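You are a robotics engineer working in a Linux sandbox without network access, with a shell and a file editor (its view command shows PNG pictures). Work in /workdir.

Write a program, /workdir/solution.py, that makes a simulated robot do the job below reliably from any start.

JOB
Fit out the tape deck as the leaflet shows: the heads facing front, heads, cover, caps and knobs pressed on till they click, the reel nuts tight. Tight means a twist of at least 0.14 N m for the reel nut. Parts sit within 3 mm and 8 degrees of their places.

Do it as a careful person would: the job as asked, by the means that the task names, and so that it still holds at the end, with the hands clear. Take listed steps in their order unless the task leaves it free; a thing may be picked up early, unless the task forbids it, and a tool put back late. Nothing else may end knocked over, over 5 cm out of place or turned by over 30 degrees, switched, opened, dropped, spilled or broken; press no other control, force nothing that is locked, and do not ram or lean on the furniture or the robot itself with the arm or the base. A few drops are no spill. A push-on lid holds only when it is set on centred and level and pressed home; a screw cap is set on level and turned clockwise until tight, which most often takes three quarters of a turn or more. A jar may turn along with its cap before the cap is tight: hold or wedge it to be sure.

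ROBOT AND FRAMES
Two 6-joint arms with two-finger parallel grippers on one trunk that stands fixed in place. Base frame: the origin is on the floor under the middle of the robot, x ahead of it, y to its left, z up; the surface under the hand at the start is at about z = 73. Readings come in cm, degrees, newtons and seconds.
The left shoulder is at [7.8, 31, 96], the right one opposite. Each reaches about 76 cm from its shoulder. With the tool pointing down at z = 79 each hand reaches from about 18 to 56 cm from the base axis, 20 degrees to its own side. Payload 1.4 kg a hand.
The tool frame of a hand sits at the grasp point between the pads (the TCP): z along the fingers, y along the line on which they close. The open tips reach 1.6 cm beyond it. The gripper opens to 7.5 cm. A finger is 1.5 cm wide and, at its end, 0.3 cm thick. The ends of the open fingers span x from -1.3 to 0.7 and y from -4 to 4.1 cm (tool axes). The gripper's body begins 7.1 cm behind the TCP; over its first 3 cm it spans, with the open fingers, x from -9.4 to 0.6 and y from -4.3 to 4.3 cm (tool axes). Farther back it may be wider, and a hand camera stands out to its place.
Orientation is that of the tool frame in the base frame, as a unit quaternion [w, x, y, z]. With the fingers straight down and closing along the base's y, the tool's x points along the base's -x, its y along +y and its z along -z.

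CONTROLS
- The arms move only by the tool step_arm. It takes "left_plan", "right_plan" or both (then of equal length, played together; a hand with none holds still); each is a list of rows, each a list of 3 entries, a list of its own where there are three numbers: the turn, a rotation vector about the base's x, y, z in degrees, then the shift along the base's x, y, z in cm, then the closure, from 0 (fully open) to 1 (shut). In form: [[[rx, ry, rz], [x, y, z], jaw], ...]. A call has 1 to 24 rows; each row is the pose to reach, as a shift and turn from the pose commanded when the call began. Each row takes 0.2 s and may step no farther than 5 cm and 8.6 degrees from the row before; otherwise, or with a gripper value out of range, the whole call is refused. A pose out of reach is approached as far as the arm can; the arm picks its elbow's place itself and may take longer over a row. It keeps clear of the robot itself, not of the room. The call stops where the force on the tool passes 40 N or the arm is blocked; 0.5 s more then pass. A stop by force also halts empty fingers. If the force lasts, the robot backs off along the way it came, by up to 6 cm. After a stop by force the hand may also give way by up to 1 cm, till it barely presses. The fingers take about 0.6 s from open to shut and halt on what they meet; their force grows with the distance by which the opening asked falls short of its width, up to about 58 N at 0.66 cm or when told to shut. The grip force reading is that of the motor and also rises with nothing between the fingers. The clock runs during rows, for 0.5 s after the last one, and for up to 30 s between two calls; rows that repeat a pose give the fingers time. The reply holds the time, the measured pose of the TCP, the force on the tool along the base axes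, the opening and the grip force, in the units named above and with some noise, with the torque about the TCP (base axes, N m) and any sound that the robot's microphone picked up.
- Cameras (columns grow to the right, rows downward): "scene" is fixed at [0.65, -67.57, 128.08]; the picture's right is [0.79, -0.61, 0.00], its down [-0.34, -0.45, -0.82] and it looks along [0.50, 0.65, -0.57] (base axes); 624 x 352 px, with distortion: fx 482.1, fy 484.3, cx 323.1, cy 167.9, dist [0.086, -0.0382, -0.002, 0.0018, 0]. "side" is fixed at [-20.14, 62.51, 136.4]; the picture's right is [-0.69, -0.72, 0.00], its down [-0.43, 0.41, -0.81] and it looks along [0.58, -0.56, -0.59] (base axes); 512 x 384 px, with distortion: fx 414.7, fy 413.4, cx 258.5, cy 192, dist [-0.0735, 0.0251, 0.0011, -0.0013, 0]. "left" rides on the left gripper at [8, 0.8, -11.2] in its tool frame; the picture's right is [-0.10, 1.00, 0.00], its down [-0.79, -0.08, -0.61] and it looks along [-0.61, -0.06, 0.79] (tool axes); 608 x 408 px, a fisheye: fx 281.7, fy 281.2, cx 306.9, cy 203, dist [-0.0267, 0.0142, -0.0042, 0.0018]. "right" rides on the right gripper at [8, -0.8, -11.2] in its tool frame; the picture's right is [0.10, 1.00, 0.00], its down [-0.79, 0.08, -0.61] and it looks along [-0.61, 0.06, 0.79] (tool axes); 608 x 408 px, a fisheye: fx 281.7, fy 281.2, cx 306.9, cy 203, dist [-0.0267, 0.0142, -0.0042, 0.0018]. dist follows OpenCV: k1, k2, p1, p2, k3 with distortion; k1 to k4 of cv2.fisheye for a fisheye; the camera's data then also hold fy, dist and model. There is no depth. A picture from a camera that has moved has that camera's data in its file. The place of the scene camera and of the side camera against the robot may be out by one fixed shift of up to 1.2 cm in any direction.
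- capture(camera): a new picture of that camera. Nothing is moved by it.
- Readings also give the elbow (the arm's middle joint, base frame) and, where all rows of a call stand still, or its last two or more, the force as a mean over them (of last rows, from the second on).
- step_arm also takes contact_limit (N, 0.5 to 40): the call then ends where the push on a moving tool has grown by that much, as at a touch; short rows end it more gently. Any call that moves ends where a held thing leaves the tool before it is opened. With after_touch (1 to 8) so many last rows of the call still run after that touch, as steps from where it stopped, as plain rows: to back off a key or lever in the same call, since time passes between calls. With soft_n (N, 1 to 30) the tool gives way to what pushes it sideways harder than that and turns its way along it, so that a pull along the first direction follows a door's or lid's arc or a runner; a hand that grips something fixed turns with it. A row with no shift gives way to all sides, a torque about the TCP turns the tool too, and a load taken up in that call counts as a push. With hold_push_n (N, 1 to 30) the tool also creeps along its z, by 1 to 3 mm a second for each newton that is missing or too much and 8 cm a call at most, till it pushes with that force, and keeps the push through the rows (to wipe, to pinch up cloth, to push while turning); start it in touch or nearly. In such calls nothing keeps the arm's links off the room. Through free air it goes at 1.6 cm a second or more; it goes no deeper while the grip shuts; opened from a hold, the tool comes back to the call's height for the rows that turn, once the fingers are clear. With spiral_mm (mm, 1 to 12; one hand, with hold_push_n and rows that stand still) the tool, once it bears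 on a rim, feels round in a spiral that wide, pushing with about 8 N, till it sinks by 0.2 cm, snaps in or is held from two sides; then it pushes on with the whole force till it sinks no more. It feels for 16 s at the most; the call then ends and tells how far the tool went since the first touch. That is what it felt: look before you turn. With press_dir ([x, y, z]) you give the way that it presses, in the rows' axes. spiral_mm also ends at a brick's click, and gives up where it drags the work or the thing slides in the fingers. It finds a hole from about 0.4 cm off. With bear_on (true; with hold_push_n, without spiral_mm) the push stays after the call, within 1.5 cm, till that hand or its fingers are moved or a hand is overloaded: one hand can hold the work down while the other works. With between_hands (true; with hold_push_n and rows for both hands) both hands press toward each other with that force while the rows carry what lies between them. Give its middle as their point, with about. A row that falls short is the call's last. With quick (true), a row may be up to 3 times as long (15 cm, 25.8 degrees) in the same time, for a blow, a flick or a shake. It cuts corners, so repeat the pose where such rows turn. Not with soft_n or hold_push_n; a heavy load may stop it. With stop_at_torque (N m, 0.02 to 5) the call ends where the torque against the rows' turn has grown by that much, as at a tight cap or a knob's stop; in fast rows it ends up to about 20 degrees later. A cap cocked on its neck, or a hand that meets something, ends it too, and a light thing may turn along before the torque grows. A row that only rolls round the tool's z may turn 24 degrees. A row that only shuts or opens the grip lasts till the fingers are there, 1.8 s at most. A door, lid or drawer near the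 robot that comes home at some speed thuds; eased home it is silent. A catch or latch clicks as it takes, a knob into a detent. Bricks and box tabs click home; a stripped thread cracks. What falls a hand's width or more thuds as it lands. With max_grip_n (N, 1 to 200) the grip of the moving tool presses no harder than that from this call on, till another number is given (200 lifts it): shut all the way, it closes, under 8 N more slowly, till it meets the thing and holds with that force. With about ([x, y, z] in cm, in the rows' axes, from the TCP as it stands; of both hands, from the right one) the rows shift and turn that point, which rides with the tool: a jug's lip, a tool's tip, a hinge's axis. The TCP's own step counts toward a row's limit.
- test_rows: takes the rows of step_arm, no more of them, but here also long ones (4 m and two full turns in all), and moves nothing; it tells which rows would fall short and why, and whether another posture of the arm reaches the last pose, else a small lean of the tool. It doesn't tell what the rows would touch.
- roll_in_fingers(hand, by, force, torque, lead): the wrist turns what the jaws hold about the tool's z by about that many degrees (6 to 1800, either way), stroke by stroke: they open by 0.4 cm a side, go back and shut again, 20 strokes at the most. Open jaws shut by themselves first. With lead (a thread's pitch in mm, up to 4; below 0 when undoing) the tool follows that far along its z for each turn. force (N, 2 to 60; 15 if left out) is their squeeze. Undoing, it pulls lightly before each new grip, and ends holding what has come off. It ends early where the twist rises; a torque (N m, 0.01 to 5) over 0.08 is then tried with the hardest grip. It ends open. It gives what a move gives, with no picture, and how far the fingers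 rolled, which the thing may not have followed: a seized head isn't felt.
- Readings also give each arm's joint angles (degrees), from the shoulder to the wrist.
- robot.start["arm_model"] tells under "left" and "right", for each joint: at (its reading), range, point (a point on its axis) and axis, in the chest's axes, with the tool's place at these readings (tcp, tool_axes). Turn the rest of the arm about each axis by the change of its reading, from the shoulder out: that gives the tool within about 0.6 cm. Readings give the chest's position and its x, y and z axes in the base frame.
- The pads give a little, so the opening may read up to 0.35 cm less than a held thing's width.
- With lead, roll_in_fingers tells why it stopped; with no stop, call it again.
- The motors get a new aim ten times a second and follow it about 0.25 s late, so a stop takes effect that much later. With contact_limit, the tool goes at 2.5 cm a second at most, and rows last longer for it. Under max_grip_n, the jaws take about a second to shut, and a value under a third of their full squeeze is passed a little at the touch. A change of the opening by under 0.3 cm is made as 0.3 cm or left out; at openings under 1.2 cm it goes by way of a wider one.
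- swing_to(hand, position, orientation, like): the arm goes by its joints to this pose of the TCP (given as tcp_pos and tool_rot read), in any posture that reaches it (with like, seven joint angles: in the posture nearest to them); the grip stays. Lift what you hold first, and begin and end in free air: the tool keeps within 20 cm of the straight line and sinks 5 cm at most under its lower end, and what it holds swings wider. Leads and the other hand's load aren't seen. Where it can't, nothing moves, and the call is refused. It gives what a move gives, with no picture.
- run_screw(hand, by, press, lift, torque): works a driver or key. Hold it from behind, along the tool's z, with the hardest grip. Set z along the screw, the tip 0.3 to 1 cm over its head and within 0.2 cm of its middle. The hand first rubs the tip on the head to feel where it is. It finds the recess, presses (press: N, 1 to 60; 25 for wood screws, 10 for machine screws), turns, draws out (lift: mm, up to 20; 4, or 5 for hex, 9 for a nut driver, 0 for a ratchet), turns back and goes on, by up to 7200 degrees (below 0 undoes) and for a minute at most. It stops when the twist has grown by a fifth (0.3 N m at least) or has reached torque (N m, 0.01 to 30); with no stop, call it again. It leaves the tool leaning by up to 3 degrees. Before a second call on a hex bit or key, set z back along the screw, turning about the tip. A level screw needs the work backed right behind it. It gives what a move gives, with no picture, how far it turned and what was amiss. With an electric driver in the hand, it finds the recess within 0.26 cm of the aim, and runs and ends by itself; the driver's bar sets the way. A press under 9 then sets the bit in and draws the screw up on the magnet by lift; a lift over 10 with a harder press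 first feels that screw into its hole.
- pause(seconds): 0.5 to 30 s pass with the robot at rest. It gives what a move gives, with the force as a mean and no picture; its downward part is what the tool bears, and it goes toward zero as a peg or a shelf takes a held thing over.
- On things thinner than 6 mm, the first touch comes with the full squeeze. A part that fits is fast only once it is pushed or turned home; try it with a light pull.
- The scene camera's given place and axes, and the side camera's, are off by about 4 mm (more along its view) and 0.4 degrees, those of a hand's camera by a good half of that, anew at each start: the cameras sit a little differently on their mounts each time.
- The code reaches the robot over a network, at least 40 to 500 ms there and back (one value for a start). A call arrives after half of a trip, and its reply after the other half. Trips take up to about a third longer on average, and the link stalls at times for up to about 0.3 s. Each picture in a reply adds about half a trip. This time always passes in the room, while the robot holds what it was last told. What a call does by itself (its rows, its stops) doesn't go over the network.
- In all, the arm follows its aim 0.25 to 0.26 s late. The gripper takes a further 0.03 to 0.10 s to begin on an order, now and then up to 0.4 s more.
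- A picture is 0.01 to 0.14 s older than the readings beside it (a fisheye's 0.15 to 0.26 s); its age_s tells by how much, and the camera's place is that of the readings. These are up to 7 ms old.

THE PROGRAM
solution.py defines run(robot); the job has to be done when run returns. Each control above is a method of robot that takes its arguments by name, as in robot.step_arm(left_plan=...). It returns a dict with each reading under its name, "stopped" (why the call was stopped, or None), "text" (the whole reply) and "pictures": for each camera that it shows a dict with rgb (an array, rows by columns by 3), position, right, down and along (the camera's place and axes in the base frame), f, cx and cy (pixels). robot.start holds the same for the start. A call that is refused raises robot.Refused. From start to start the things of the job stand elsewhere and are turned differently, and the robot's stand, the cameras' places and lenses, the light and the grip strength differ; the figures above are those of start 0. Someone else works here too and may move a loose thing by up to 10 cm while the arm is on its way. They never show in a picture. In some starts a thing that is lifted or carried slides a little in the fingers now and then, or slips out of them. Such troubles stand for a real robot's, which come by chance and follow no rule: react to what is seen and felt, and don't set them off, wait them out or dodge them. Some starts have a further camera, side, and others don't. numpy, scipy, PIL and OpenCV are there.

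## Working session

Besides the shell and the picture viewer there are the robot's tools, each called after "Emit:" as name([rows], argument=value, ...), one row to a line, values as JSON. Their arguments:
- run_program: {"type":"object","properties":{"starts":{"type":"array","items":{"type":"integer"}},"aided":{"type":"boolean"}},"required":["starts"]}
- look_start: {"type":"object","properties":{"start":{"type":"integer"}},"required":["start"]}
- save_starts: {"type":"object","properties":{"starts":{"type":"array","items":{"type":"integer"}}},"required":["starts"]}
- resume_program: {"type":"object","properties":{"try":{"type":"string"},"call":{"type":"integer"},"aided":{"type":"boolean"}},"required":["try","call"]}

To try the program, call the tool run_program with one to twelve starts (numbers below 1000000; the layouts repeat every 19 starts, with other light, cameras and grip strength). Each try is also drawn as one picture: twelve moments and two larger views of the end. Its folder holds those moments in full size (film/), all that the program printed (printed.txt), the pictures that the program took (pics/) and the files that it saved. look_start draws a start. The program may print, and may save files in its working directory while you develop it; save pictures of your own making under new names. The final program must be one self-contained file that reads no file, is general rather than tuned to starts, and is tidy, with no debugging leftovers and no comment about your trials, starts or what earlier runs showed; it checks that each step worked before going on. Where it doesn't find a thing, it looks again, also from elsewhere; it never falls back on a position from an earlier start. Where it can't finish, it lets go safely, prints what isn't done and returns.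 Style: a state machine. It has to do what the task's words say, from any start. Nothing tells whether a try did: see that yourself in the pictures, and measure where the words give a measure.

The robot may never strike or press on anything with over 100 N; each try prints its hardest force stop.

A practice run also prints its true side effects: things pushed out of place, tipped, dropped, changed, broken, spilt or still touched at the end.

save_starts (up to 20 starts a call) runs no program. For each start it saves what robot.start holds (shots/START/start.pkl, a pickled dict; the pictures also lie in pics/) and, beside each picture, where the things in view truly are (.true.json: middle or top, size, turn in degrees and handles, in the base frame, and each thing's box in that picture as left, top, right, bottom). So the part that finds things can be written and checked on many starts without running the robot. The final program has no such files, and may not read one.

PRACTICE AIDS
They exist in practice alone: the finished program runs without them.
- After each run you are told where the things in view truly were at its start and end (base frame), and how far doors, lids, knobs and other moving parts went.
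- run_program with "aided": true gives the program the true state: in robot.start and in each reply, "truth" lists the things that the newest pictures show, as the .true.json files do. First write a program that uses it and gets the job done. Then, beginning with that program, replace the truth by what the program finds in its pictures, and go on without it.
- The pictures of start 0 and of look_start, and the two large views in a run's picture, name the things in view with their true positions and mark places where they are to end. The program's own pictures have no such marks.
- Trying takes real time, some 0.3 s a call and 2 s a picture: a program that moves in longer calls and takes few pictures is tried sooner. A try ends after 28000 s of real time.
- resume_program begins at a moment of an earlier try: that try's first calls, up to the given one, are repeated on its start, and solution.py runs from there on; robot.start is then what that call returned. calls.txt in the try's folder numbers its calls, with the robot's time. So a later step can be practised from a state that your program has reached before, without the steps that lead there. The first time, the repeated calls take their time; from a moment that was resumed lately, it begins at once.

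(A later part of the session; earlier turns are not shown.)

```bash
cd /workdir && cat src/i_planning.py
```

```text
# ---------------------------------------------------------------------------------------------- room to move

# The table and the mat are sunk a little here, since the fingers have to come near them.
ROOM = Thing('room', Shape(blocks=[(*TABLE_X, *TABLE_Y, -5, TABLE_Z - 0.3), (*MAT.blocks[0, :2].ravel(), -5, -0.3),
                                   (-60, -52.0, -4, 40, -5, 90), (-60, -50.5, -4, 4, -5, 90), (-30, 30, 20, 40, -5, 27)], step=50), np.eye(4))
TRUNK = Shape([(5.5, 78, 101, 6, y) for y in (-30, 30)], [(-9, 16, -42, 42, 78, 88)], step=50)  # in the base frame
BULK = Shape(blocks=[(-9.4, 10.2, -4.3, 4.3, -24, -6), (-6.4, 0.7, -4.6, 4.6, -6, 1.5)], step=50)  # of a hand, in its tool's frame
LOWEST_CORNERS = np.array([(0.7, 0, 1.55), (-0.45, 0, 1.55), (-9.4, 0, -6.6), (10.5, 0, -11.1)])


def balls(points, radius):
    points = np.reshape(points, (-1, 3))
    return np.c_[points, np.full(len(points), radius)]


def finger_balls():
    """Small balls along the faces of a finger whose inner face is at y = 0."""
    parts = []
    for (a, b), step in zip(itertools.pairwise(np.array(FINGER)), (0.35, 0.7, 1.0)):
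        for z, far, inner, outer in a + np.outer(spread(0, 1, step / (a[0] - b[0])), b - a):
            parts.append(balls(grid(spread(far, FINGER_NEAR, step), (inner, outer), (z,)), 0.25 * (step - 0.35)))
    return np.vstack(parts)


FINGER_BALLS = finger_balls()
PALM_BALLS = np.vstack([balls(grid(spread(-8.7, 0, 1.25), spread(-3.6, 3.6, 1.2), (-7.2, -8.4, -9.6)), 0.9),
                        balls(grid(spread(-2, 7.5, 1.0), (-0.6, 0.6), (-12.6,)), 1.0),
                        balls(grid((8.0, 9.5), (-1.3, 0, 1.3), (-12.1, -13.0)), 1.0), balls(grid((-4.4,), (0,), (-12, -14.5, -17)), 3.4)])


def arm_balls(arm, q, opening):
    """Balls that fill the hand and the forearm at some joint angles, as rows of a place in the world and a radius."""
    tool, points, _ = arm.calibration.frames(q)
    finger = FINGER_BALLS + (0, opening / 2, 0, 0)
    hand, wrist = np.vstack([finger, finger * (1, -1, 1, 1), PALM_BALLS]), apply(tool, (-4.4, 0, -16.6))
    return np.vstack([np.c_[apply(tool, hand[:, :3]), hand[:, 3]], balls(wrist + 5.5 * unit(points[4] - wrist), 3.8),
                      balls(points[3], 4.5), balls(np.linspace(points[2], points[3], 6), 3.5)])


def clearance(filling, things, most=2.0):
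    """The gap between a set of balls and the nearest of the things, up to a most."""
    for thing in things:
        near = filling[length(filling[:, :3] - thing.centre) < thing.shape.radius + filling[:, 3] + most]
        if len(near):
            most = min(most, (thing.distances(near[:, :3]) - near[:, 3]).min())
    return most


def obstacles(arm, *but):
    return [t for t in arm.bench.things + arm.bench.unseen if t not in but] + [ROOM, Thing('trunk', TRUNK, arm.calibration.base())]


def other_hand(arm, lift=0.0):
    return [Thing('hand', BULK, pose(lift * EZ) @ other.tool) for other in arm.bench.arms if other is not arm]


def strain(arm, tools):
    """How awkward each of an array of tool poses is for an arm; infinite where it can't take it."""
    q, room = arm.calibration.joints(tools)
    wrist = np.degrees(q[:, 4:] - arm.calibration.kinematics.limits[4:].mean(1)) / (75, 130)
    return np.where(room > 1.5, np.interp(room, (1.5, 4, 10), (2.5, 0.7, 0)) + 0.7 * length(wrist) ** 2, np.inf)


def way_to(arm, tool, load=None):
    """Joint angles through which the arm gets to a tool pose clear of all things, as low as may be, or None.

    The load is what the hand holds, as a thing whose pose is given in the tool's frame.
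    """
    things, opening = obstacles(arm) + other_hand(arm), max(arm.opening, (1 - arm.closure) * FULL_OPENING)
    kinematics = arm.calibration.kinematics

    def gap(q):
        carried = [balls(apply(arm.calibration.frames(q)[0] @ load.pose, load.shape.skin), 0)] if load else []
        return clearance(np.vstack([arm_balls(arm, q, opening), *carried]), things)

    def aside(q, height, swivel=0):
        at, points, axes = kinematics.forward(q)
        slope = cross(axes[1], at[:3, 3] - points[1])[2]
        return tuple(np.clip(q + (swivel * DEGREE, height / slope, 0, 0, 0, 0), *(kinematics.limits + (DEGREE, -DEGREE)).T))

    def margin(q, most):
        at = kinematics.forward(q)[0]
        return min([most] + [0.8 * free - 0.1 + 0.1 * most * length(difference(at, end) * LEVERS) for end, free in ends])

    @functools.cache
    def clear(a, b, most):
        steps = np.linspace(a, b, 2 + int(abs(np.subtract(b, a)).max() / (3.5 * DEGREE)))[1:]
        return all(gap(q) > margin(q, most) for q in [*steps[2::4], *steps])

    start, goal = kinematics.solve([arm.reading, arm.calibration.reading(tool)])[0]
    home = tuple(arm.calibration.joints(arm.calibration.base() @ pose((36, 22 * arm.hand_side, 103), hand_axes(0, 10)))[0][0])
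    ends = [(kinematics.forward(q)[0], gap(q)) for q in (start, goal)]
    escapes = list(itertools.product((1, 4, 9, 15), (0, -8, 8)))
    detours = sorted(itertools.product(escapes, ([], [home]), escapes), key=lambda d: abs(np.r_[d[0], d[2]]) @ (1, 2, 1, 2) + 40 * len(d[1]))
    ways = [[]] + [[aside(start, *a), *middle, aside(goal, *b)] for a, middle, b in detours]
    for most, way in itertools.product((1.5, 0.6), ways):
        corners = [tuple(start), *way, tuple(goal)]
        if all(clear(a, b, most) for a, b in sorted(itertools.pairwise(corners), key=lambda leg: leg[1] != corners[-1])):
            return np.array(corners[1:])
    return None


def easiest(arm, tools, costs, opening, gap, things):
    """Those of an array of tool poses that an arm can take with a gap to the things, the cheapest first."""
    costs = costs + strain(arm, tools)
    for k in np.argsort(costs)[:200]:
        if np.isfinite(costs[k]) and clearance(arm_balls(arm, arm.calibration.joints(tools[k])[0][0], opening), things) > gap:
            yield tools[k]


def viewpoint(arm, place, distance, unlike=(), screens=()):
    """A tool pose from which the arm's camera sees a place past some screens, and otherwise than from some eye points, or None."""
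    tools, costs, eye = [], [], arm.calibration.mount[:3, 3]
    for swivel, tilt, lean in itertools.product(range(-80, 81, 20), range(-30, 41, 10), (-25, 0, 25)):
        axes = hand_axes(heading(place - arm.foot) + swivel, tilt) @ turn(EX, lean)
        back = axes @ unit(np.array([0.33, 0, -1]))
        cost = ((angle_between(back, EZ) - 20) / 18) ** 2 + abs(lean) / 50
        cost += sum(4 * math.exp(-(angle_between(back, other - place) / 22) ** 2) for other in unlike)
        for farther in (0, 3, 6, 10, 15):
            tools.append(pose(place + (distance + farther) * back - axes @ eye, axes))
            costs.append(cost + 0.22 * farther)
    around = place + circle(0.9, 0, 1)[::3, :3]
    clear = easiest(arm, np.array(tools), costs, FULL_OPENING, 1.6, obstacles(arm) + (other_hand(arm) + other_hand(arm, 4.0)) * bool(screens))
    return next((tool for tool in clear if not any(t.hides(apply(tool, eye), around, 0.1).any() for t in screens)), None)


# ---------------------------------------------------------------------------------------------- planning grasps

PLAY = 0.8  # by how much the fingers open wider than a part, at the least
RISE = 3.5  # how far hand and part move away from a place before they travel
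BITES = [((0.1, 0, 1.05), 0.0), ((0.35, 0, 1.25), 0.15), ((0.1, 0, 1.5), 0.5), ((0.0, 0, 1.8), 1.3)]  # a part's middle in the tool's frame, and its cost


@dataclass
class Grasp:
    tool: np.ndarray  # in the part's frame
    width: float
    cost: float


def pinches(middle, closing, width, angles, cost=0.0):
    """Grasps that close along an axis through a point, from directions round that axis."""
    start = -EZ if closing[2] == 0 else EX
    axes = [turn(closing, angle) @ np.c_[cross(closing, start), closing, start] for angle in angles]
    return [Grasp(pose(middle - r @ bite, r), width, cost + extra) for r in axes for bite, extra in BITES]


@functools.cache
def grasps_of(kind):
    shape, all_round = kind.shape, range(0, 360, 10)
    if shape is REEL:
        return [Grasp(pose((-5.6, 0, 0.6), np.c_[side * EY, side * EZ, EX]), 1.2, 0.0) for side in (-1, 1)]
    if shape is HEAD:
        sides = [((0, 0, 0.95), EX, 1.96, 0.0), ((0, -0.2, 0.98), EY, 1.97, 0.4), ((0, 0, 0.655), EZ, 2.61, 1.0)]
        return [g for middle, axis, width, cost in sides for sign in (-1, 1) for g in pinches(middle, sign * axis, width, all_round, cost)]
    if shape is COVER:
        return [g for sign in (-1, 1) for g in pinches((0, 0, 2.1), sign * EY, 3.18, all_round)]
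    radius = shape.high[0]
    ends = [z for r, z0, z1, _, _ in shape.drums if r > radius - 0.05 for z in (z0, z1)]
    return pinches((0, 0, (min(ends) + max(ends)) / 2), EY, 2 * radius, all_round)


@dataclass
class Site:
    """A place where a part is or may be put, with the poses that are as good as one another there."""
    part: Thing
    rise: float = 0.0  # how far it has to go straight up to come free
    seat: 'Seat' = None
    tilts: tuple = (0,)  # of a reel
    drops: tuple = (0,)  # from how far above it may be let slide into place

    def __post_init__(self):
        kind, at = self.part.kind, self.part.pose
        spins = np.arange(0, 360, 5 if kind is REELS else 15) if kind.round else (0,)
        flips = (0, 180) if kind.reversible and not self.seat and kind is not REELS else (0,)
        choices = list(itertools.product(spins, flips, self.tilts, self.drops))
        self.poses = np.array([at @ pose(drop * EZ, turn(EZ, spin)) @ moved(np.eye(4), spin=flip * DEGREE * EX, about=kind.shape.centre)
                               @ moved(np.eye(4), spin=tilt * DEGREE * EY, about=(0, 0, 0.6) if self.seat else (-2.4, 0, 0))
                               for spin, flip, tilt, drop in choices])
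        self.costs = np.array([(tilt / 9) ** 2 * (4 if self.seat else 1) + 0.5 * drop for _, _, tilt, drop in choices])
        self.floor = at[2, 3] if at[2, 2] > 0.99 and self.rise else apply(at, kind.shape.skin)[:, 2].min()


@dataclass
class Stop:
    """How a hand stands at a site, and by which shifts it comes and goes there, empty and loaded."""
    site: Site
    pose: np.ndarray  # the part's
    tool: np.ndarray
    opening: float
    empty_way: list
    loaded_way: list
    cost: float


@dataclass
class Leg:
    """One carry of a part."""
    arm: Arm
    grasp: Grasp
    start: Stop
    end: Stop


def rough_costs(arm, site, grasps):
    """What each pose of a site (rows) with each grasp (columns) costs, but for the things around."""
    tools = site.poses[:, None] @ np.array([g.tool for g in grasps])
    costs, tools = np.full(tools.shape[:2], np.inf), tools.reshape(-1, 4, 4)
    if site.part.kind is REELS:
        extra = np.zeros(len(tools))
    else:
        heights = (tools[:, 2, :3] @ LOWEST_CORNERS.T + tools[:, 2, 3:]) - site.floor
        tilts = np.degrees(np.arctan2(-tools[:, 2, 0], -tools[:, 2, 2]))
        extra = np.interp(heights[:, :2].min(1), (0.15, 0.35), (0.8, 0)) + 3 * abs(tools[:, 2, 1]) + ((tilts - 12) / 50) ** 2
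        extra[(heights[:, :2].min(1) < 0.15) | (heights.min(1) < (-2.5 if site.seat else 0)) | (abs(tools[:, 2, 1]) > 0.2)] = np.inf
    fit = np.isfinite(extra)
    if fit.any():
        costs.ravel()[fit] = extra[fit] + np.maximum(strain(arm, tools[fit]), 0.6 * strain(arm, pose(max(RISE, site.rise + 1) * EZ) @ tools[fit]))
    return costs + site.costs[:, None]


def tightness(gap):
    return np.interp(gap, (-0.2, 0.1, 0.3, 0.6), (7, 2, 0.6, 0), left=np.inf)


def stop_at(arm, site, at, grasp, part):
    """Works out the room that a hand has at a site where it holds the part at a pose, and its ways there."""
    tool, things = at @ grasp.tool, obstacles(arm, part)
    q, own = arm.calibration.joints(tool)[0][0], Thing(part.name, part.shape, at)
    empty, loaded = arm_balls(arm, q, grasp.width + PLAY), np.vstack([arm_balls(arm, q, grasp.width), balls(apply(at, part.shape.skin), 0)])
    gap = clearance(empty, things)
    if gap < -0.2:
        return Stop(site, at, tool, 0, [], [], np.inf)
    things, here = [t for t in things if clearance(loaded, [t], 9) < 9], strain(arm, tool)[0]

    def best(ways, filling, own):
        rated = []
        for way in ways:
            shifts = [s for a, b in itertools.pairwise([0 * EZ, *way]) for s in np.linspace(a, b, 4)[1:] if length(s) > 0.9]
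            gaps = [min(clearance(filling + (*s, 0), things, 0.6), clearance(filling + (*s, 0), own, 0.4) + 0.25) for s in shifts]
            cost = tightness(min(gaps)) + 0.3 * bool(rated) + 0.4 * max(strain(arm, np.array([pose(s) @ tool for s in way])).max() - here, 0)
            rated.append((cost, way))
            if cost < 0.7:
                break
        return min(rated, key=first)

    slants = [[RISE * (EZ + 0.4 * side)] for side in (0 * EX, EX, -EX, -EY, EY)]
    back = unit(tool[:3, 2] * (-1, -1, 0))
    empty_ways = [[3 * back, 3 * back + RISE * EZ], [3 * back + EZ]] if part.kind is REELS else [slants[0], [RISE * unit(EZ - 2 * tool[:3, 2])], *slants[1:]]
    empty_cost, empty_way = best(empty_ways, empty, [own] * (part.kind is not REELS))
    if site.rise:
        loaded_cost, loaded_way = 0, [max(RISE * (site.seat is None), site.rise + 1) * EZ]
    else:
        loaded_cost, loaded_way = best(slants, loaded, [])
    wider = max(more for more in (0, 0.4, 0.8) if clearance(arm_balls(arm, q, grasp.width + PLAY + more), things) > min(gap, 0.5) - 0.01)
    opening = grasp.width + PLAY + wider + 1.2 * (part.kind is REELS and not site.seat)
    return Stop(site, at, tool, min(opening, FULL_OPENING), empty_way, loaded_way, max(tightness(gap), empty_cost, loaded_cost) + 0.3 * (0.8 - wider))


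def route(arms, part, sites, shunned):
    """The cheapest carries from the first site to the second, by way of any of the others, and their cost.

    Tool poses like the shunned ones, which have failed before, cost more.
    """
    grasps, stops = grasps_of(part.kind), {}
    costs = [np.array([rough_costs(arm, site, grasps) + 0.25 for arm in arms]) for site in sites]
    for site, cost in zip(sites[:2], costs):
        tools = site.poses[:, None] @ np.array([g.tool for g in grasps])
        for tool in shunned:
            cost += 1.5 * np.exp(-np.sum((tools - tool)[..., :3, :] ** 2 * (4, 4, 4, 0.1), axis=(2, 3)))
    least, own = np.array([c.min(1) for c in costs]), np.array([g.cost for g in grasps]) + 2.5
    for _ in range(500):
        to_go = np.where(np.arange(len(sites)) == 1, 0, np.inf)
        for _ in range(3 if len(sites) > 2 else 1):
            arrivals = least + to_go[:, None, None]
            departures = least + arrivals.min(0) + own
            to_go = np.minimum(to_go, departures.min((1, 2)))
        if not np.isfinite(to_go[0]):
            break
        keys, here = [], 0
        while here != 1 and len(keys) < 8:
            a, g = np.unravel_index(np.argmin(departures[here]), least.shape[1:])
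            there = np.argmin(arrivals[:, a, g])
            keys, here = keys + [(s, a, np.argmin(costs[s][a, :, g]), g) for s in (here, there)], there
        if here == 1 and all(key in stops for key in keys):
            return [Leg(arms[k[1]], grasps[k[3]], stops[k], stops[end]) for k, end in zip(keys[::2], keys[1::2])], to_go[0]
        for s, a, v, g in set(keys) - set(stops):
            stop = stops[s, a, v, g] = stop_at(arms[a], sites[s], sites[s].poses[v], grasps[g], part)
            costs[s][a, v, g] += stop.cost - 0.25
            least[s, a, g] = costs[s][a, :, g].min()
    return None, np.inf


def free_sites(bench, part):
    """Sites on the mat and on the deck's plate where a part can be put down to be taken anew."""
    kind, size = part.kind, min(part.shape.high[:2])
    places = grid(spread(-40, 40, 1), spread(-12, 12, 1), (0,)).reshape(-1, 3)
    places[:, 2] = floor_heights(places, bench.deck)
    things = [t for t in bench.things if t is not part]
    rims = abs(abs(apply(inverse(bench.deck.pose), places)[:, :2]) - DECK.high[:2])
    free = np.min([t.distances(places + 1.3 * EZ) if t is not bench.deck else POSTS_ONLY.distances(apply(inverse(t.pose), places + 1.3 * EZ))
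                   for t in things], axis=0)
    free = np.minimum(free, np.where(places[:, 2] > 0, rims.min(1) + 1.5, bench.deck.distances(places)))
    spots = []
    for k in np.argsort(-free):
        if free[k] > size + 2 and len(spots) < 12 and all(length(places[k] - other) > 6 for other in spots):
            spots.append(places[k])
    undersides = {HEAD: (EX, -EX, EY), COVER: (-EZ, EY)}.get(part.shape, (-EZ,) + (EX,) * int(part.pose[2, 2] < -0.5 and not kind.reversible))
    sites = []
    for spot, underside in itertools.product(spots, undersides):
        for direction in (0,) if kind.round and underside[2] else range(0, 360, 30):
            lying = Thing(part.name, part.shape, resting(part.shape, underside, spot, spot[2], direction), kind)
            skin = apply(lying.pose, part.shape.skin)
            if (floor_heights(skin, bench.deck) == spot[2]).all() and clearance(balls(skin + 1.5 * EZ, 0), things) > 1:
                sites.append(Site(lying))
    return sites


def site_of(part):
    """The site where a loose part is."""
    return Site(part, rise=1.0 * bool(stand_under(part)), tilts=(2, 5, 8, 11, 14) if part.kind is REELS else (0,))


def plan(bench, part, start, goal, shunned):
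    """The carries that take a part from one site to another, or None."""
    legs, cost = route(bench.arms, part, [start, goal], shunned)
    if cost > 7 and part.kind is not REELS:
        legs, cost = min((legs, cost), route(bench.arms, part, [start, goal, *free_sites(bench, part)], shunned), key=lambda found: found[1])
    note('plan', part.name, round(cost, 1), [(l.arm.side, l.grasp.width, describe(l.start), describe(l.end)) for l in legs or []])  # dev
    return legs


# ---------------------------------------------------------------------------------------------- the leaflet

@dataclass(eq=False)
class Seat:
    """Where a part belongs on the deck."""
    name: str
    kind: Kind
    place: tuple  # x, y and z in the deck's frame
    entry: float  # how far above that the part meets its post or slot
    clicks: bool = False
    done: bool = False

    def pose(self, bench):
        return bench.deck.pose @ pose(self.place)

    def site(self, bench):
        options = dict(tilts=(0, 2, 4), drops=(0.2, 0.7, 1.2)) if self.kind is REELS else {}
        return Site(Thing(self.name, self.kind.shape, self.pose(bench), self.kind), self.entry, self, **options)


def leaflet():
    """The steps in their order; within a step the order is free."""
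    sides, roller_posts = ('left', 'right'), {'pinch': PINCH_POST, 'left guide': GUIDE_POSTS[0], 'right guide': GUIDE_POSTS[1]}
    return [[Seat(kind.name, kind, (*slot, 0.8), 0.65, True) for kind, slot in zip(HEADS, SLOTS)],
            [Seat('capstan sleeve', SLEEVES, (*CAPSTAN, 0.4), 1.8)],
            [Seat(f'{name} roller', PINCH_ROLLERS if name == 'pinch' else GUIDE_ROLLERS, (*post, 0.3 if name == 'pinch' else 0.4), 2.8)
             for name, post in roller_posts.items()],
            [Seat(f'cap of the {name} roller', CAPS, (*post, 2.05), 1.15, True) for name, post in roller_posts.items()],
            [Seat('head cover', COVERS, (*SLOTS[1], 0), 1.8, True)],
            [Seat(f'knob {k + 1}', KNOBS, (*post, 0.4), 1.1, True) for k, post in enumerate(KNOB_POSTS)],
            [Seat(f'{side} reel table', REEL_TABLES, (*at, 0.3), 4.4) for side, at in zip(sides, SPINDLES)],
            [Seat(f'{name} reel', REELS, (*at, 1.9), 2.8) for name, at in zip(('full', 'empty'), SPINDLES)],
            [Seat(f'{side} reel nut', NUTS, (*at, 3.1), 1.6) for side, at in zip(sides, SPINDLES)]]
```

```bash
cd /workdir && sed -n 1,330p src/j_job.py
```

```text
# ---------------------------------------------------------------------------------------------- the job

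CLUTTER = Thing('clutter', Shape(blocks=[(*TABLE_X, *TABLE_Y, 0, 4.5)], step=50), np.eye(4))
SURVEY_PLACES = [(8, -17), (26, -11), (42, -11), (41, 5), (25, 6)]  # for the right half of the table
BEARING_POSES = [((34, 14, 103), -15, 5), ((38, 8, 104), -20, 5), ((31, 20, 100), -25, 5), ((42, 14, 102), -10, 0)]  # for the left arm
THREAD_START, PITCH = 0.78, 0.125  # of a reel nut, above its seat
TIGHTENING_TORQUE = 0.25  # N m
MOST_STATES, MOST_SETBACKS = 600, 9


class Trouble(Exception):
    """A step went wrong."""


class Slipped(Trouble):
    """The part has left the fingers."""


class State(enum.Enum):
    """Each state is a method of Job, which returns the next."""
    ORIENT = 'orient'
    FIND = 'find'
    CHOOSE = 'choose'
    PLAN = 'plan'
    PICK = 'pick'
    PUT_DOWN = 'put_down'
    ENTER = 'enter'
    PRESS = 'press'
    RELEASE = 'release'
    CHECK = 'check'
    PUSH_HOME = 'push_home'
    SPIN = 'spin'
    TIGHTEN = 'tighten'
    RECOVER = 'recover'
    FINISH = 'finish'


def is_low(arm, tool, place):
    """Whether the hand's own camera would see a place at too flat an angle to tell how far off it is."""
    return angle_between(apply(tool, arm.calibration.mount[:3, 3]) - place, EZ) > 69


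class Job:
    def __init__(self, robot):
        self.robot, self.bench = robot, Bench()
        self.bench.arms = [Arm(robot, side, self.bench) for side in ('left', 'right')]
        self.steps, self.seated = leaflet(), []
        self.hints, self.searches, self.full_reel = [], 0, None
        self.seat = self.part = self.leg = self.watcher = self.trouble = None
        self.grip = None  # the pose of the held part in the tool's frame
        self.shunned, self.setbacks, self.pushes = [], 0, 0
        self.state = State.ORIENT

    def run(self):
        for _ in range(MOST_STATES):
            note('==', self.state.name, self.seat and self.seat.name, 't', max(a.reply['time'] for a in self.bench.arms))  # dev
            if self.state is State.FINISH:
                break
            try:
                self.state = getattr(self, self.state.value)()
            except (Trouble, self.robot.Refused) as trouble:
                note('!! TROUBLE', repr(trouble))  # dev
                self.trouble, self.state = trouble, State.RECOVER
                self.setbacks += 1
                if self.setbacks > MOST_SETBACKS:
                    break
        self.finish()

    # ------------------------------------------------------------------------------------------ moving and looking

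    @property
    def arm(self):
        return self.leg.arm

    def loose(self, kind):
        return [p for p in self.bench.parts if p.kind is kind and p not in self.seated]

    def others(self):
        return [t for t in self.bench.things if t is not self.part]

    def held(self):
        return [] if self.grip is None else [Thing(self.part.name, self.part.shape, self.arm.tool @ self.grip)]

    def travel(self, arm, tool):
        """Takes an arm to a pose through free air, with the other one parked unless it holds the part."""
        for other in self.bench.arms:
            if other is not arm and not (self.grip is not None and other is self.arm):
                self.park(other)
        self.swing(arm, tool)

    def swing(self, arm, tool):
        loaded = self.grip is not None and arm is self.arm
        if not loaded and arm.opening > (1 - arm.closure) * FULL_OPENING + 1:
            arm.play([np.zeros(6)])
        way = way_to(arm, tool, Thing('load', self.part.shape, self.grip) if loaded else None)
        if way is None:
            raise Trouble(f'the {arm.side} arm has no clear way')
        arm.parked = False
        arrived = arm.swing(way)
        note('   swing', arm.side, len(way), arrived, arm.reply['stopped'], apply(arm.tool, TIP) - apply(tool, TIP))  # dev
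        if loaded:
            self.feel_grip()
        if not arrived and arm.miss(tool, TIP) > 1.5:
            raise Trouble(f'the {arm.side} arm was stopped on its way')

    def park(self, arm):
        if not arm.parked:
            self.swing(arm, arm.calibration.base() @ pose((27, 38 * arm.hand_side, 97), hand_axes(0, 0)))
            arm.parked = True
        if arm is self.watcher:
            self.watcher = None

    def shift(self, arm, way, **options):
        tool = arm.tool
        return arm.move(*[pose(step) @ tool for step in way], **options)

    def view_of(self, place, distance, unlike=()):
        """A list with a view of a place by the nearer of the arms that can get one; empty if neither can."""
        for arm in sorted(self.bench.arms, key=lambda a: length(a.foot - place) + 8 * a.parked):
            tool = viewpoint(arm, place, distance, [view.eye for view in unlike])
            if tool is not None:
                arm.set_opening(FULL_OPENING)
                self.travel(arm, tool)
                return [arm.look()]
        return []

    def two_views(self, place, distance):
        views = self.view_of(place, distance)
        return views + self.view_of(place, distance, views)

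    def feel_grip(self):
        if self.arm.opening < self.leg.grasp.width - 0.7:
            raise Slipped(f'the {self.part.name} slipped out of the fingers')

    def lose(self, part, place):
        """Forgets where a part is, and notes where to look for it first."""
        stand = stand_under(part)
        self.bench.parts = [t for t in self.bench.parts if t is not part and not (stand and t.shape is stand.shape and overlap(t, stand) > 0.3)]
        self.hints.append(np.r_[np.clip(place[:2], (-44, -15), (44, 14)), floor_heights(place, self.bench.deck) + 1])

    # ------------------------------------------------------------------------------------------ finding

    def orient(self):
        """Each arm finds the deck, and so itself."""
        for arm in self.bench.arms:
            arm.calibration.restart(np.eye(4))
            arm.move(pose((27, 38 * arm.hand_side, 97), hand_axes(0, 0)))
            arm.parked = True
        for arm in self.bench.arms:
            for place, direction, tilt in BEARING_POSES:
                arm.calibration.restart(np.eye(4))
                arm.move(pose(np.multiply(place, (1, arm.hand_side, 1)), hand_axes(direction * arm.hand_side, tilt)))
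                if arm.find_bearings():
                    break
            else:
                print('The tape deck was not found.')
                return State.FINISH
            arm.look()
            if arm is self.bench.arms[0]:
                arm.move(arm.calibration.base() @ pose((27, 38 * arm.hand_side, 97), hand_axes(0, 0)))
            else:
                arm.parked = False
        return State.FIND

    def missing(self):
        return [kind for kind in KINDS if kind is not HOLDERS and lacking(kind, self.bench.parts) > 0]

    def find(self):
        """Looks for the parts that aren't known: where they were lost, then all over the table, then again from elsewhere."""
        self.bench.unseen, views, self.searches = [CLUTTER], [], self.searches + 1
        while self.hints:
            views += self.two_views(self.hints.pop(), 25)
        self.identify(views)
        for again in range(2):
            for side in (1, -1):
                if self.missing():
                    places = [np.array([side * x, y, 1.0]) for x, y in SURVEY_PLACES] + [np.array([side * 8, 0, 6.0])] * bool(self.leg)
                    views += [v for place in places for v in self.view_of(place, 24, views if again else ())]
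                    self.identify(views if self.leg or side < 0 else [])
        self.bench.unseen = []
        return State.CHOOSE

    def identify(self, views):
        """Finds the missing parts in some views, with a closer look at those that don't show plainly."""
        if not views:
            return
        survey = Survey([view for view in views if view.trusted], self.bench.things)
        doubtful = [part for kinds in LOOK_ALIKES for part in survey.find(kinds)]
        note('   found', [(p.name, p.centre, p.sight, round(angle_between(p.pose[:3, 2], EZ))) for p in survey.things if p not in self.bench.things and p.sight])  # dev
        note('   doubtful', [(p.name, p.centre, p.sight, round(angle_between(p.pose[:3, 2], EZ))) for p in doubtful])  # dev
        self.bench.parts, self.bench.unseen, unsure = survey.things[1:], [], []
        for part in surest(doubtful):
            outdone = sum(p.kind is part.kind and p.sight > part.sight + 0.12 for p in unsure) >= lacking(part.kind, self.bench.parts)
            if part.kind is not HOLDERS and not outdone and not clashes(part, self.bench.things) and sum(p.kind is part.kind for p in unsure) < 3:
                close = self.two_views(part.centre, 17)
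                views += close
                alike = next(kinds for kinds in LOOK_ALIKES if part.kind in kinds)
                part = surest(fit_at(kind, part.centre, close, self.bench.things) for kind in alike)[0]
                note('   closer', part.name, part.sight, part.centre, angle_between(part.pose[:3, 2], EZ))  # dev
                unsure += [] if self.admit(part, part.kind.plain) else [part]
        for part in surest(unsure):
            self.admit(part, (0.72 if self.searches < 2 else 0.6) * part.kind.plain)
        for head in [p for p in self.bench.parts if p.kind in HEADS and p not in self.seated and not stand_under(p)]:
            around = apply(pose((*head.centre[:2], 0.5)), circle(3.0, 0, 1.5)[:, :3])
            holder = surest(fit_at(HOLDERS, place, views, self.bench.things) for place in around if not head.centre[2] > PLATE_Z)
            note('   holder', [(h.centre, h.sight) for h in holder[:1]])  # dev
            self.bench.parts += [h for h in holder[:1] if h.sight > 0.65 and not clashes(h, [t for t in self.bench.parts if t is not head])]
        if len(self.loose(REELS)) == 2 and self.full_reel not in self.bench.parts:
            note('   tape', [(r.centre, tape_on(r, views)) for r in self.loose(REELS)])  # dev
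            self.full_reel = max(self.loose(REELS), key=lambda reel: tape_on(reel, views))

    def admit(self, part, least_sight):
        """Takes a part as known if it shows well enough and there is room for it."""
        admitted = part.sight > least_sight and lacking(part.kind, self.bench.parts) > 0 and not clashes(part, self.bench.things)
        self.bench.parts += filter(None, (part, stand_under(part))) if admitted else []
        return admitted

    def choose(self):
        """Takes the next seat in the leaflet's order, and the part for it."""
        open_seats = next(filter(None, ([seat for seat in step if not seat.done] for step in self.steps)), None)
        if not open_seats:
            return State.FINISH
        # A head that has fallen over needs the hand to lie low beside its slot, so it goes in before its neighbours.
        seat = min(open_seats, key=lambda s: not (s.kind in HEADS and any(p.pose[2, 2] < 0.9 for p in self.loose(s.kind))))
        if seat is not self.seat:
            self.seat, self.shunned, self.setbacks, self.pushes = seat, [], 0, 0
        seats, parts = [s for s in open_seats if s.kind is seat.kind], self.loose(seat.kind)
        if len(parts) < len(seats):
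            raise Trouble(f'the {seat.kind.name} was not found')
        order = min(itertools.permutations(parts), key=lambda o: sum(length(p.centre - s.pose(self.bench)[:3, 3]) ** 2 for p, s in zip(o, seats)))
        self.part = self.full_reel if len(seats) == 2 and self.full_reel in parts else order[seats.index(seat)]
        return State.PLAN

    def plan(self):
        legs = plan(self.bench, self.part, site_of(self.part), self.seat.site(self.bench), self.shunned)
        if not legs:
            self.lose(self.part, self.part.centre)
            raise Trouble(f'no way was found to take the {self.part.name}')
        self.leg = legs[0]
        return State.PICK

    # ------------------------------------------------------------------------------------------ taking and putting down

    def confirm(self, views):
        """Updates the part's pose from views, and tells whether it and the parts around are still there."""
        at, seen = track(self.part, views, self.others())
        note('   track', at[:3, 3] - self.part.pose[:3, 3], np.degrees(difference(at, self.part.pose)[3:]), seen)  # dev
        gone = [p for p in self.bench.parts if p.kind not in (None, HOLDERS) and p not in self.seated and p is not self.part
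                and self.searches < 8 and views and views[0].placed and is_gone(p, views[0], self.bench.things)]
        if seen < 0.5 * self.part.kind.plain:
            gone.append(self.part)
        else:
            self.part.pose = at
        for part in gone:
            note('   GONE', part.name, part.centre)  # dev
            self.lose(part, part.centre)
        return not gone

    def pick(self):
        arm, part, stop, grasp = self.arm, self.part, self.leg.start, self.leg.grasp
        planned, above = part.pose, pose(stop.empty_way[-1]) @ stop.tool
        low = is_low(arm, above, part.centre) or part.kind is REELS
        if low and not self.confirm(self.view_of(part.centre, 20 + part.shape.radius)):
            return State.FIND
        arm.set_opening(stop.opening)
        self.travel(arm, part.pose @ inverse(planned) @ above)
        view = arm.look()
        if not low and not self.confirm([view]):
            return State.FIND
        motion = part.pose @ inverse(planned)
        if length(difference(part.pose, planned) * (1, 1, 1, 3, 3, 3)) > 0.5:
            return State.PLAN
        tool, at = motion @ stop.tool, motion @ stop.pose
        way = [pose(step) @ tool for step in [*stop.empty_way[-2::-1], 0.45 * stop.empty_way[0]]]
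        arm.move(*way, pace=0.5)
        arm.settle(way[-1], 0.2, 1)
        arm.move(tool, pace=0.25)
        note('   down', apply(arm.tool, TIP) - apply(tool, TIP), arm.felt('ft_force'), arm.reply['stopped'])  # dev
        if arm.miss(tool, TIP) < 0.6:
            arm.settle(tool, 0.15, 2)
        if arm.miss(tool, TIP) < 0.4:
            grip = inverse(arm.tool) @ at
            arm.open_to(0, max_grip_n=10 if part.kind is REELS else self.squeeze())
            note('   shut', arm.opening, grasp.width, apply(arm.tool, TIP) - apply(tool, TIP))  # dev
            if -0.45 < arm.opening - grasp.width < 0.2:
                return self.lift(grip)
        self.shunned.append(stop.tool)
        arm.open_to(stop.opening)
        self.shift(arm, stop.empty_way, pace=0.5)
        self.lose(part, part.centre)
        raise Trouble(f'the fingers did not get hold of the {part.name}')

    def squeeze(self):
        return 200 if self.part.shape in (HEAD, REEL) else 40 if self.seat.clicks else 25

    def lift(self, grip):
        """Takes the part up, with its pose in the fingers as they have centred and squared it."""
        arm, part, nominal = self.arm, self.part, inverse(self.leg.grasp.tool)
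        grip = moved(grip, spin=rotation_vector(align(grip[:3, :3] @ self.leg.grasp.tool[:3, 1], EY)), about=apply(grip, part.shape.centre))
        self.grip = pose(EY * (apply(nominal, part.shape.centre) - apply(grip, part.shape.centre))) @ grip
        self.bench.parts.remove(part)
        if part.kind is not REELS:
            self.fit_grip(arm.picture(), 0.15, 0.03)
        self.shift(arm, self.leg.start.loaded_way, pace=0.4, max_grip_n=self.squeeze())
        self.feel_grip()
        return State.ENTER if self.leg.end.site.seat else State.PUT_DOWN

    def fit_grip(self, view, level, upright, slide=0.0):
        """Fits the part's pose in the fingers to the hand's own view, given how far it may be off level, upright and sliding down."""
        shape, own, down = self.part.shape, view.in_hand(), unit(-view.tool[2, :3] * (1, 0, 1))
        ahead, things = cross(EY, down), [Thing(t.name, t.shape, inverse(view.tool) @ t.pose) for t in self.others()]
        shifts = grid(spread(-level, level, 0.05), spread(0, slide, 0.05)).reshape(-1, 2) @ (ahead, down)
        scores = support(shape, self.grip, [own], things, shifts, 0.7) - 0.05 * length(shifts)
        grip = pose(shifts[np.argmax(scores)] @ down * down) @ self.grip
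        leaning = self.leg.start.pose[2, :3].max() < 0.995
        grip = refine(shape, pose(shifts[np.argmax(scores)]) @ self.grip, [own], freedom_of([level * ahead, upright * down, 0.02 * EY], [(3 if leaning else 1) * EY]),
                      things, expected=grip)
        note('   grip', (grip[:3, 3] - self.grip[:3, 3]) @ np.array([ahead, EY, down]).T, np.degrees(difference(grip, self.grip)[4]), support(shape, grip, [own], things))  # dev
        self.grip = grip

    def holding_at(self, at):
        """The tool's pose that has the held part at a pose; with a reel, the hand keeps the axes that were planned."""
        tool = at @ inverse(self.grip)
        if self.part.kind is REELS or not np.isfinite(strain(self.arm, tool)[0]):
            axes = (at @ self.leg.grasp.tool)[:3, :3]
            return pose(apply(at, self.nose) - axes @ apply(self.grip, self.nose), axes)
        return tool
```

```bash
cd /workdir && sed -n 331,640p src/j_job.py
```

```text
    def let_go(self, stop):
        arm = self.arm
        self.part.pose, self.grip = arm.tool @ self.grip, None
        self.bench.parts.append(self.part)
        arm.open_to(stop.opening)
        self.shift(arm, stop.empty_way, pace=0.4)

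    def put_down(self, stop=None):
        """Sets the part down to take it anew."""
        arm, stop = self.arm, stop or self.leg.end
        self.travel(arm, self.holding_at(pose(stop.loaded_way[-1]) @ stop.pose))
        self.fit_grip(arm.look(self.held()), 0.04, 0.08, 1.0)
        arm.move(self.holding_at(pose(0.3 * stop.loaded_way[0]) @ stop.pose), pace=0.5)
        arm.move(self.holding_at(pose(-0.12 * EZ) @ stop.pose), pace=0.2)
        self.feel_grip()
        self.let_go(stop)
        self.part.pose = stop.pose
        return State.PLAN if self.confirm(self.views_from_above(self.part.centre)) else State.FIND

    def views_from_above(self, place):
        return self.view_of(place, 18 + self.part.shape.radius) if is_low(self.arm, self.arm.tool, place) else [self.arm.look()]

    # ------------------------------------------------------------------------------------------ fitting

    @property
    def nose(self):
        """The point of the part that goes first onto its post or into its slot."""
        return self.part.shape.low[2] * EZ

    def goal(self, height, offset=(0, 0, 0), lean=(0, 0, 0)):
        """The tool's pose with the part's nose so high over its seat, shifted and leaning (degrees) in the deck's axes."""
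        seat = self.seat.pose(self.bench)
        at = pose(apply(seat, self.nose) - self.leg.end.pose[:3, :3] @ self.nose, self.leg.end.pose[:3, :3] if self.part.kind.round else seat[:3, :3])
        return self.holding_at(moved(at, seat[:3, :3] @ offset + height * EZ, seat[:3, :3] @ np.radians(lean), apply(seat, self.nose)))

    def over_seat(self):
        """Where the held part's nose is from its seated place, in the deck's axes."""
        return apply(inverse(self.seat.pose(self.bench)) @ self.arm.tool @ self.grip, self.nose) - self.nose

    def post_watcher(self):
        """Brings the other hand's camera to where it sees the held part from above."""
        other = next(arm for arm in self.bench.arms if arm is not self.arm)
        place = apply(self.arm.tool @ self.grip, self.part.shape.high[2] * EZ) + 0.1 * EZ
        tool = viewpoint(other, place, 19 + 0.5 * self.part.shape.radius, screens=[Thing('hand', hand_at(self.arm.opening, True), self.arm.tool)])
        if tool is not None:
            other.set_opening(FULL_OPENING)
            self.travel(other, tool)
            self.watcher = other

    def sight_held(self, resting=False):
        """Learns from a picture where the held part is. If it rests on top of its post or slot, its height is known."""
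        arm, shape = self.arm, self.part.shape
        hand = [Thing('hand', hand_at(arm.opening, True), arm.tool)] * bool(self.watcher)
        view = (self.watcher or arm).look(self.held() + hand, loaded=resting and not self.watcher)
        if not self.watcher and not resting:
            return self.fit_grip(view, 0.04, 0.08, 1.0)
        if view.placed:
            tool, things = arm.tool if self.watcher else view.tool, self.others() + hand
            at = believed = tool @ self.grip
            if resting:
                at = pose(EZ * (apply(self.seat.pose(self.bench), self.nose)[2] + self.seat.entry - apply(at, self.nose)[2])) @ at
            shifts = grid(*[spread(-0.6, 0.6, 0.06)] * 2, (0,)).reshape(-1, 3)
            best = shifts[np.argmax(support(shape, at, [view], things, shifts, 1.0) - 0.1 * length(shifts))]
            freedom = freedom_of(np.diag([0.2, 0.2, 0.02 if resting else 0.15]), np.diag([1.5, 1.5, 0.0 if self.part.kind.round else 0.5]))
            at = refine(shape, pose(best) @ at, [view], freedom, things, expected=at)
            note('   held', resting, apply(at, self.nose) - apply(believed, self.nose), np.degrees(difference(at, believed)[3:]), support(shape, at, [view], things))  # dev
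            if support(shape, at, [view], things)[0] > 0.15:
                self.grip = inverse(tool) @ (at if not (resting and self.watcher) else pose(EZ * (believed[2, 3] - at[2, 3])) @ at)
        return None

    def enter(self):
        """Gets the part onto its post or into its slot, looking where it has come to rest after each miss."""
        arm, seat = self.arm, self.seat
        self.travel(arm, self.goal(seat.entry + 1.2))
        arm.sounds = ''
        for attempt in range(10):
            if not self.watcher and (attempt == 3 or attempt == 0 and is_low(arm, arm.tool, seat.pose(self.bench)[:3, 3])):
                self.post_watcher()
            self.sight_held()
            around = 0.11 * (attempt > 3) * turn(EZ, 140 * attempt) @ EX
            entered = self.sweep(around, attempt) if self.part.shape is HEAD else self.peck(around)
            self.feel_grip()
            if entered:
                return State.PRESS
            self.sight_held(resting=True)
            arm.move(self.goal(seat.entry + 1.0), steady=True)
        self.shunned.append(self.leg.end.tool)
        raise Trouble(f'the {self.part.name} would not go into its place')

    def peck(self, offset):
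        """Lowers the part onto its post, and tells whether it went on."""
        arm, entry = self.arm, self.seat.entry
        holes = apply(self.grip, [self.nose + x * EX for x in ((-6, 6) if self.part.kind is COVERS else (0,))])
        arm.move(self.goal(entry + 0.7, offset), pace=0.4)
        for height in (0.4, 0.3, 0.25, 0.25):
            arm.move(self.goal(entry + height, offset))
            note('   hover', self.over_seat(), np.degrees(difference(arm.tool, self.goal(0))[3:]))  # dev
            if length((apply(arm.tool, holes) - apply(self.goal(0, offset), holes))[:, :2]).max() < 0.07:
                break
        arm.move(self.goal(entry - 0.8, offset), pace=0.15)
        note('   peck', self.over_seat(), entry, arm.felt('ft_force'), arm.sounds)  # dev
        return self.over_seat()[2] < entry - 0.4

    def sweep(self, offset, attempt):
        """Draws a head's blade, one corner down, over its slot till that corner is caught, then rights it and presses.

        It tells whether the blade went in.
        """
        arm, entry = self.arm, self.seat.entry
        pointing = self.leg.end.tool[:3, 2] @ self.bench.deck.pose[:3, :3]
        x, y = np.where(abs(pointing[:2]) > 0.1, -np.sign(pointing[:2]), (-1) ** attempt)
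        way, lean = np.array([x, y, 0]), np.array([-7 * y, 3.5 * x, 0])
        start = self.goal(entry + 0.4, offset - 0.28 * way, lean)
        arm.move(start, pace=0.5)
        arm.settle(start, 0.1, 2, apply(self.grip, self.nose))
        note('   start', self.over_seat())  # dev
        arm.move(self.goal(entry - 0.25, offset - 0.28 * way, lean), self.goal(entry - 0.35, offset + 0.55 * way, lean), pace=0.07)
        note('   swept', self.over_seat(), arm.felt('ft_force'))  # dev
        righted = self.goal(entry - 0.3, offset)
        arm.move(self.goal(entry - 0.6, offset + 0.3 * way), self.pressing(righted, 9), pace=0.2, steady=True)
        note('   righted', self.over_seat(), np.degrees(difference(arm.tool, self.goal(0))[3:]), arm.felt('ft_force'), arm.sounds)  # dev
        if 'snap' not in arm.sounds and self.over_seat()[2] > entry - 0.45:
            arm.move(self.pressing(righted, 16), pace=0.15, steady=True)
            note('   pressed', self.over_seat(), np.degrees(difference(arm.tool, self.goal(0))[3:]), arm.felt('ft_force'), arm.sounds)  # dev
        return 'snap' in arm.sounds or self.over_seat()[2] < entry - 0.5

    def pressing(self, tool, force):
        return self.arm.pressing(tool, apply(tool @ self.grip, self.nose), -force * EZ)

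    def press(self):
        """Lowers the part to its seat and, if it is one that clicks, presses till it does."""
        arm, seat = self.arm, self.seat
        lowest = THREAD_START - 0.25 if seat.kind is NUTS else self.leg.end.pose[2, 3] - seat.pose(self.bench)[2, 3] if seat.kind is REELS else -0.05
        if 'snap' not in arm.sounds and self.part.shape is not HEAD:
            arm.move(self.goal(lowest), pace=0.25, steady=True)
            note('   lowered', self.over_seat(), arm.felt('ft_force'), arm.sounds)  # dev
        for force in (14, 22, 30) if seat.clicks else ():
            if 'snap' not in arm.sounds:
                arm.move(self.pressing(self.goal(0), force), pace=0.15, steady=True)
                note('   press', force, self.over_seat(), np.degrees(difference(arm.tool, self.goal(0))[3:]), arm.felt('ft_force'), arm.sounds, arm.reply['stopped'])  # dev
        if seat.clicks and not arm.reply['stopped']:
            arm.move(self.goal(0), pace=0.4, steady=True)
        return State.RELEASE

    def release(self):
        self.let_go(self.leg.end)
        return State.CHECK

    def height_over_seat(self):
        """How high above its seat a picture shows the part, or None if it isn't there."""
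        part, seat = self.part, self.seat.pose(self.bench)
        views, things = self.views_from_above(seat[:3, 3]), self.others()
        shifts = np.outer(spread(-0.1, self.seat.entry + 0.2, 0.05), EZ)
        at = pose(shifts[np.argmax(support(part.shape, seat, views, things, shifts, 0.7))]) @ seat
        part.pose = refine(part.shape, at, views, freedom_of(np.diag([0.02, 0.02, 0.3]), np.diag([1.5, 1.5, 0.0])), things)
        seen = sight(part.kind, part.pose, views, things)
        note('   height', part.pose[:3, 3] - seat[:3, 3], np.degrees(difference(part.pose, seat)[3:]), seen)  # dev
        return part.pose[2, 3] - seat[2, 3] if seen > 0.45 * part.kind.plain else None

    def check(self):
        """Sees whether the part has stayed in its place and is all the way down."""
        height, seat = self.height_over_seat(), self.seat
        if height is None or height > seat.entry - 0.15:
            self.lose(self.part, seat.pose(self.bench)[:3, 3])
            raise Trouble(f'the {self.part.name} has not stayed in its place')
        if seat.kind is NUTS:
            return State.SPIN
        if height > 0.19 or seat.clicks and 'snap' not in self.arm.sounds:
            return State.PUSH_HOME
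        return self.accept()

    def accept(self):
        self.part.pose, self.seat.done = self.seat.pose(self.bench), True
        self.seated.append(self.part)
        return State.CHOOSE

    def touch_pose(self, point):
        """A tool pose in which the shut fingers' lowest edge is on a point of the part's top."""
        choices = list(itertools.product(range(0, 360, 15), range(20, 51, 5)))
        tools = np.array([pose(point + 0.7 * EZ, hand_axes(*choice)) @ pose(-LOWEST_CORNERS[0]) for choice in choices])
        tool = next(easiest(self.arm, tools, [tilt / 40 for _, tilt in choices], 0, 0.6, obstacles(self.arm, self.part)), None)
        if tool is None:
            raise Trouble(f'the top of the {self.part.name} is out of reach')
        return pose(-0.7 * EZ) @ tool

    def push_home(self):
        """Pushes with the shut fingers on a part that is in its place but not all the way down."""
        arm, part = self.arm, self.part
        self.pushes += 1
        if self.pushes > 3:
            print(f'The {self.seat.name} would not go all the way down.')
            return State.FINISH
        beside_post = 0 if self.seat.clicks else min(0.75 * part.shape.high[0], 1.2)
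        point = part.pose[:3, 3] + part.shape.high[2] * EZ + beside_post * unit((arm.foot - part.centre) * (1, 1, 0))
        tool, travel = self.touch_pose(point), part.pose[2, 3] - self.seat.pose(self.bench)[2, 3]
        arm.open_to(0, max_grip_n=10)
        self.travel(arm, pose(2 * EZ) @ tool)
        arm.look()
        arm.move(pose(0.4 * EZ) @ tool, pace=0.4)
        arm.move(pose(-travel * EZ) @ tool, arm.pressing(pose(-travel * EZ) @ tool, point, -(18 + 4 * self.pushes if self.seat.clicks else 6) * EZ), pace=0.15)
        note('   pushed', apply(arm.tool, LOWEST_CORNERS[0]) - point, arm.felt('ft_force'), arm.sounds)  # dev
        arm.move(pose(RISE * EZ) @ tool, pace=0.4, steady=True)
        arm.open_to(FULL_OPENING)
        return State.CHECK

    # ------------------------------------------------------------------------------------------ the nuts

    def nut_height(self):
        height = self.height_over_seat()
        if height is None:
            self.lose(self.part, self.seat.pose(self.bench)[:3, 3])
            raise Trouble('the reel nut has come off its spindle')
        return height

    def spin(self):
        """Runs the nut down its thread with a fingertip that goes round on its top."""
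        arm, seat, stalls = self.arm, self.seat.pose(self.bench), 0
        height = self.part.pose[2, 3] - seat[2, 3]
        for _ in range(6):
            top = seat[:3, 3] + (height + NUT.high[2]) * EZ
            tool, turns_left = self.touch_pose(top), min(4, height / PITCH + 1)
            arm.open_to(0, max_grip_n=10)
            self.travel(arm, pose(0.95 * EX + 1.5 * EZ) @ tool)
            arm.move(pose(0.95 * EX + 0.4 * EZ) @ tool, pace=0.4)
            pressed = arm.pressing(tool, top, -4 * EZ)
            arm.move(pose(0.95 * EX) @ pressed, pace=0.15)
            note('   touch', apply(arm.tool, LOWEST_CORNERS[0]) - top, arm.felt('ft_force'))  # dev
            arm.move(*[pose(1.2 * turn(EZ, -360 * f) @ EX - min(height, PITCH * f) * EZ) @ pressed for f in np.arange(0.1, turns_left, 0.1)], steady=True)
            note('   orbited', turns_left, apply(arm.tool, LOWEST_CORNERS[0]) - top, arm.felt('ft_force'))  # dev
            arm.set_opening(4.5)
            self.shift(arm, [RISE * EZ], pace=0.4)
            before, height = height, self.nut_height()
            stalls += before - height < 0.08
            if height < 0.06 or stalls > (height > 0.15):
                break
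        return State.TIGHTEN

    def stroke(self):
        """Tool poses along the longest clockwise turn that the hand can make about the nut."""
        arm, axis = self.arm, self.seat.pose(self.bench)[:3, 3]
        middle, things = np.r_[axis[:2], self.part.pose[2, 3] + 1.1], obstacles(arm, self.part)
        directions, arcs = heading(axis - arm.foot) + np.arange(98, -99, -7), []
        for tilt in range(0, 51, 10):
            tools = np.array([pose(middle, hand_axes(d, tilt)) @ pose(-np.array(BITES[tilt > 20][0])) for d in directions])
            fine = [cost < 1.8 and clearance(arm_balls(arm, q, 4.2), things) > 0.3 for cost, q in zip(strain(arm, tools), arm.calibration.joints(tools)[0])]
            arcs += [[tools[k] for k in run] for ok, run in itertools.groupby(range(len(tools)), fine.__getitem__) if ok]
        arc = max(arcs, key=lambda tools: min(len(tools), 15), default=[])
        if len(arc) < 4:
            raise Trouble('the reel nut cannot be turned')
        return arc[max(0, (len(arc) - 15) // 2):][:15]

    def tighten(self):
        """Turns the nut with the fingers, stroke by stroke, till it is down and has twice stopped the hand."""
        arm, stops = self.arm, 0
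        for _ in range(50):
            arc = self.stroke()
            arm.set_opening(4.4)
            self.travel(arm, pose(2 * EZ) @ arc[0])
            arm.move(arc[0], pace=0.3)
            arm.settle(arc[0], 0.15, 2)
            arm.open_to(0, max_grip_n=20)
            note('   gripped', arm.opening, arm.felt('wrist_torque'))  # dev
            gripped = 2.4 < arm.opening < 3.2
            if gripped:
                start = arm.tool  # dev
                arm.move(*[pose(-PITCH * k * 7 / 360 * EZ) @ tool for k, tool in enumerate(arc)][1:], pace=0.6, stop_at_torque=TIGHTENING_TORQUE)
                note('   turned', np.degrees(difference(arm.tool, start)[5]), len(arc) * 7 - 7, arm.opening, arm.felt('wrist_torque'), arm.reply['stopped'], arm.sounds)  # dev
            stopped = gripped and 'torque' in (arm.reply['stopped'] or '')
            arm.open_to(4.4)
            self.shift(arm, [2.5 * EZ], pace=0.5)
            stops = stops + 1 if self.nut_height() < 0.15 and stopped else 0
            if stops == 2:
                return self.accept()
        print(f'The {self.seat.name} would not get tight.')
        return State.FINISH

    # ------------------------------------------------------------------------------------------ setbacks and the end

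    def recover(self):
        """Gets the hand clear, puts back what it holds, and starts the seat over."""
        if self.grip is not None:
            self.shift(self.arm, [2 * EZ], pace=0.4)
            if isinstance(self.trouble, Slipped):
                self.lose(self.part, (self.arm.tool @ self.grip)[:3, 3])
                self.grip = None
            else:
                return self.put_down(self.leg.start)
        for arm in self.bench.arms:
            if not arm.parked:
                self.shift(arm, [2 * EZ], pace=0.5)
        return State.FIND

    def finish(self):
        """Lets go, takes the hands clear and tells what isn't done."""
        actions = [lambda: self.grip is not None and self.put_down(self.leg.start)]
        actions += [functools.partial(self.park, arm) for arm in self.bench.arms if self.bench.deck]
        for action in actions:
            try:
                action()
            except (Trouble, self.robot.Refused) as trouble:
                self.trouble = trouble
        undone = [seat.name for step in self.steps for seat in step if not seat.done]
        if undone:
            print(f'Not done: {", ".join(undone)}.', f'The last trouble: {self.trouble}.' if self.trouble else '')
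        else:
            print('The tape deck is fitted out.')


def run(robot):
    Job(robot).run()
```

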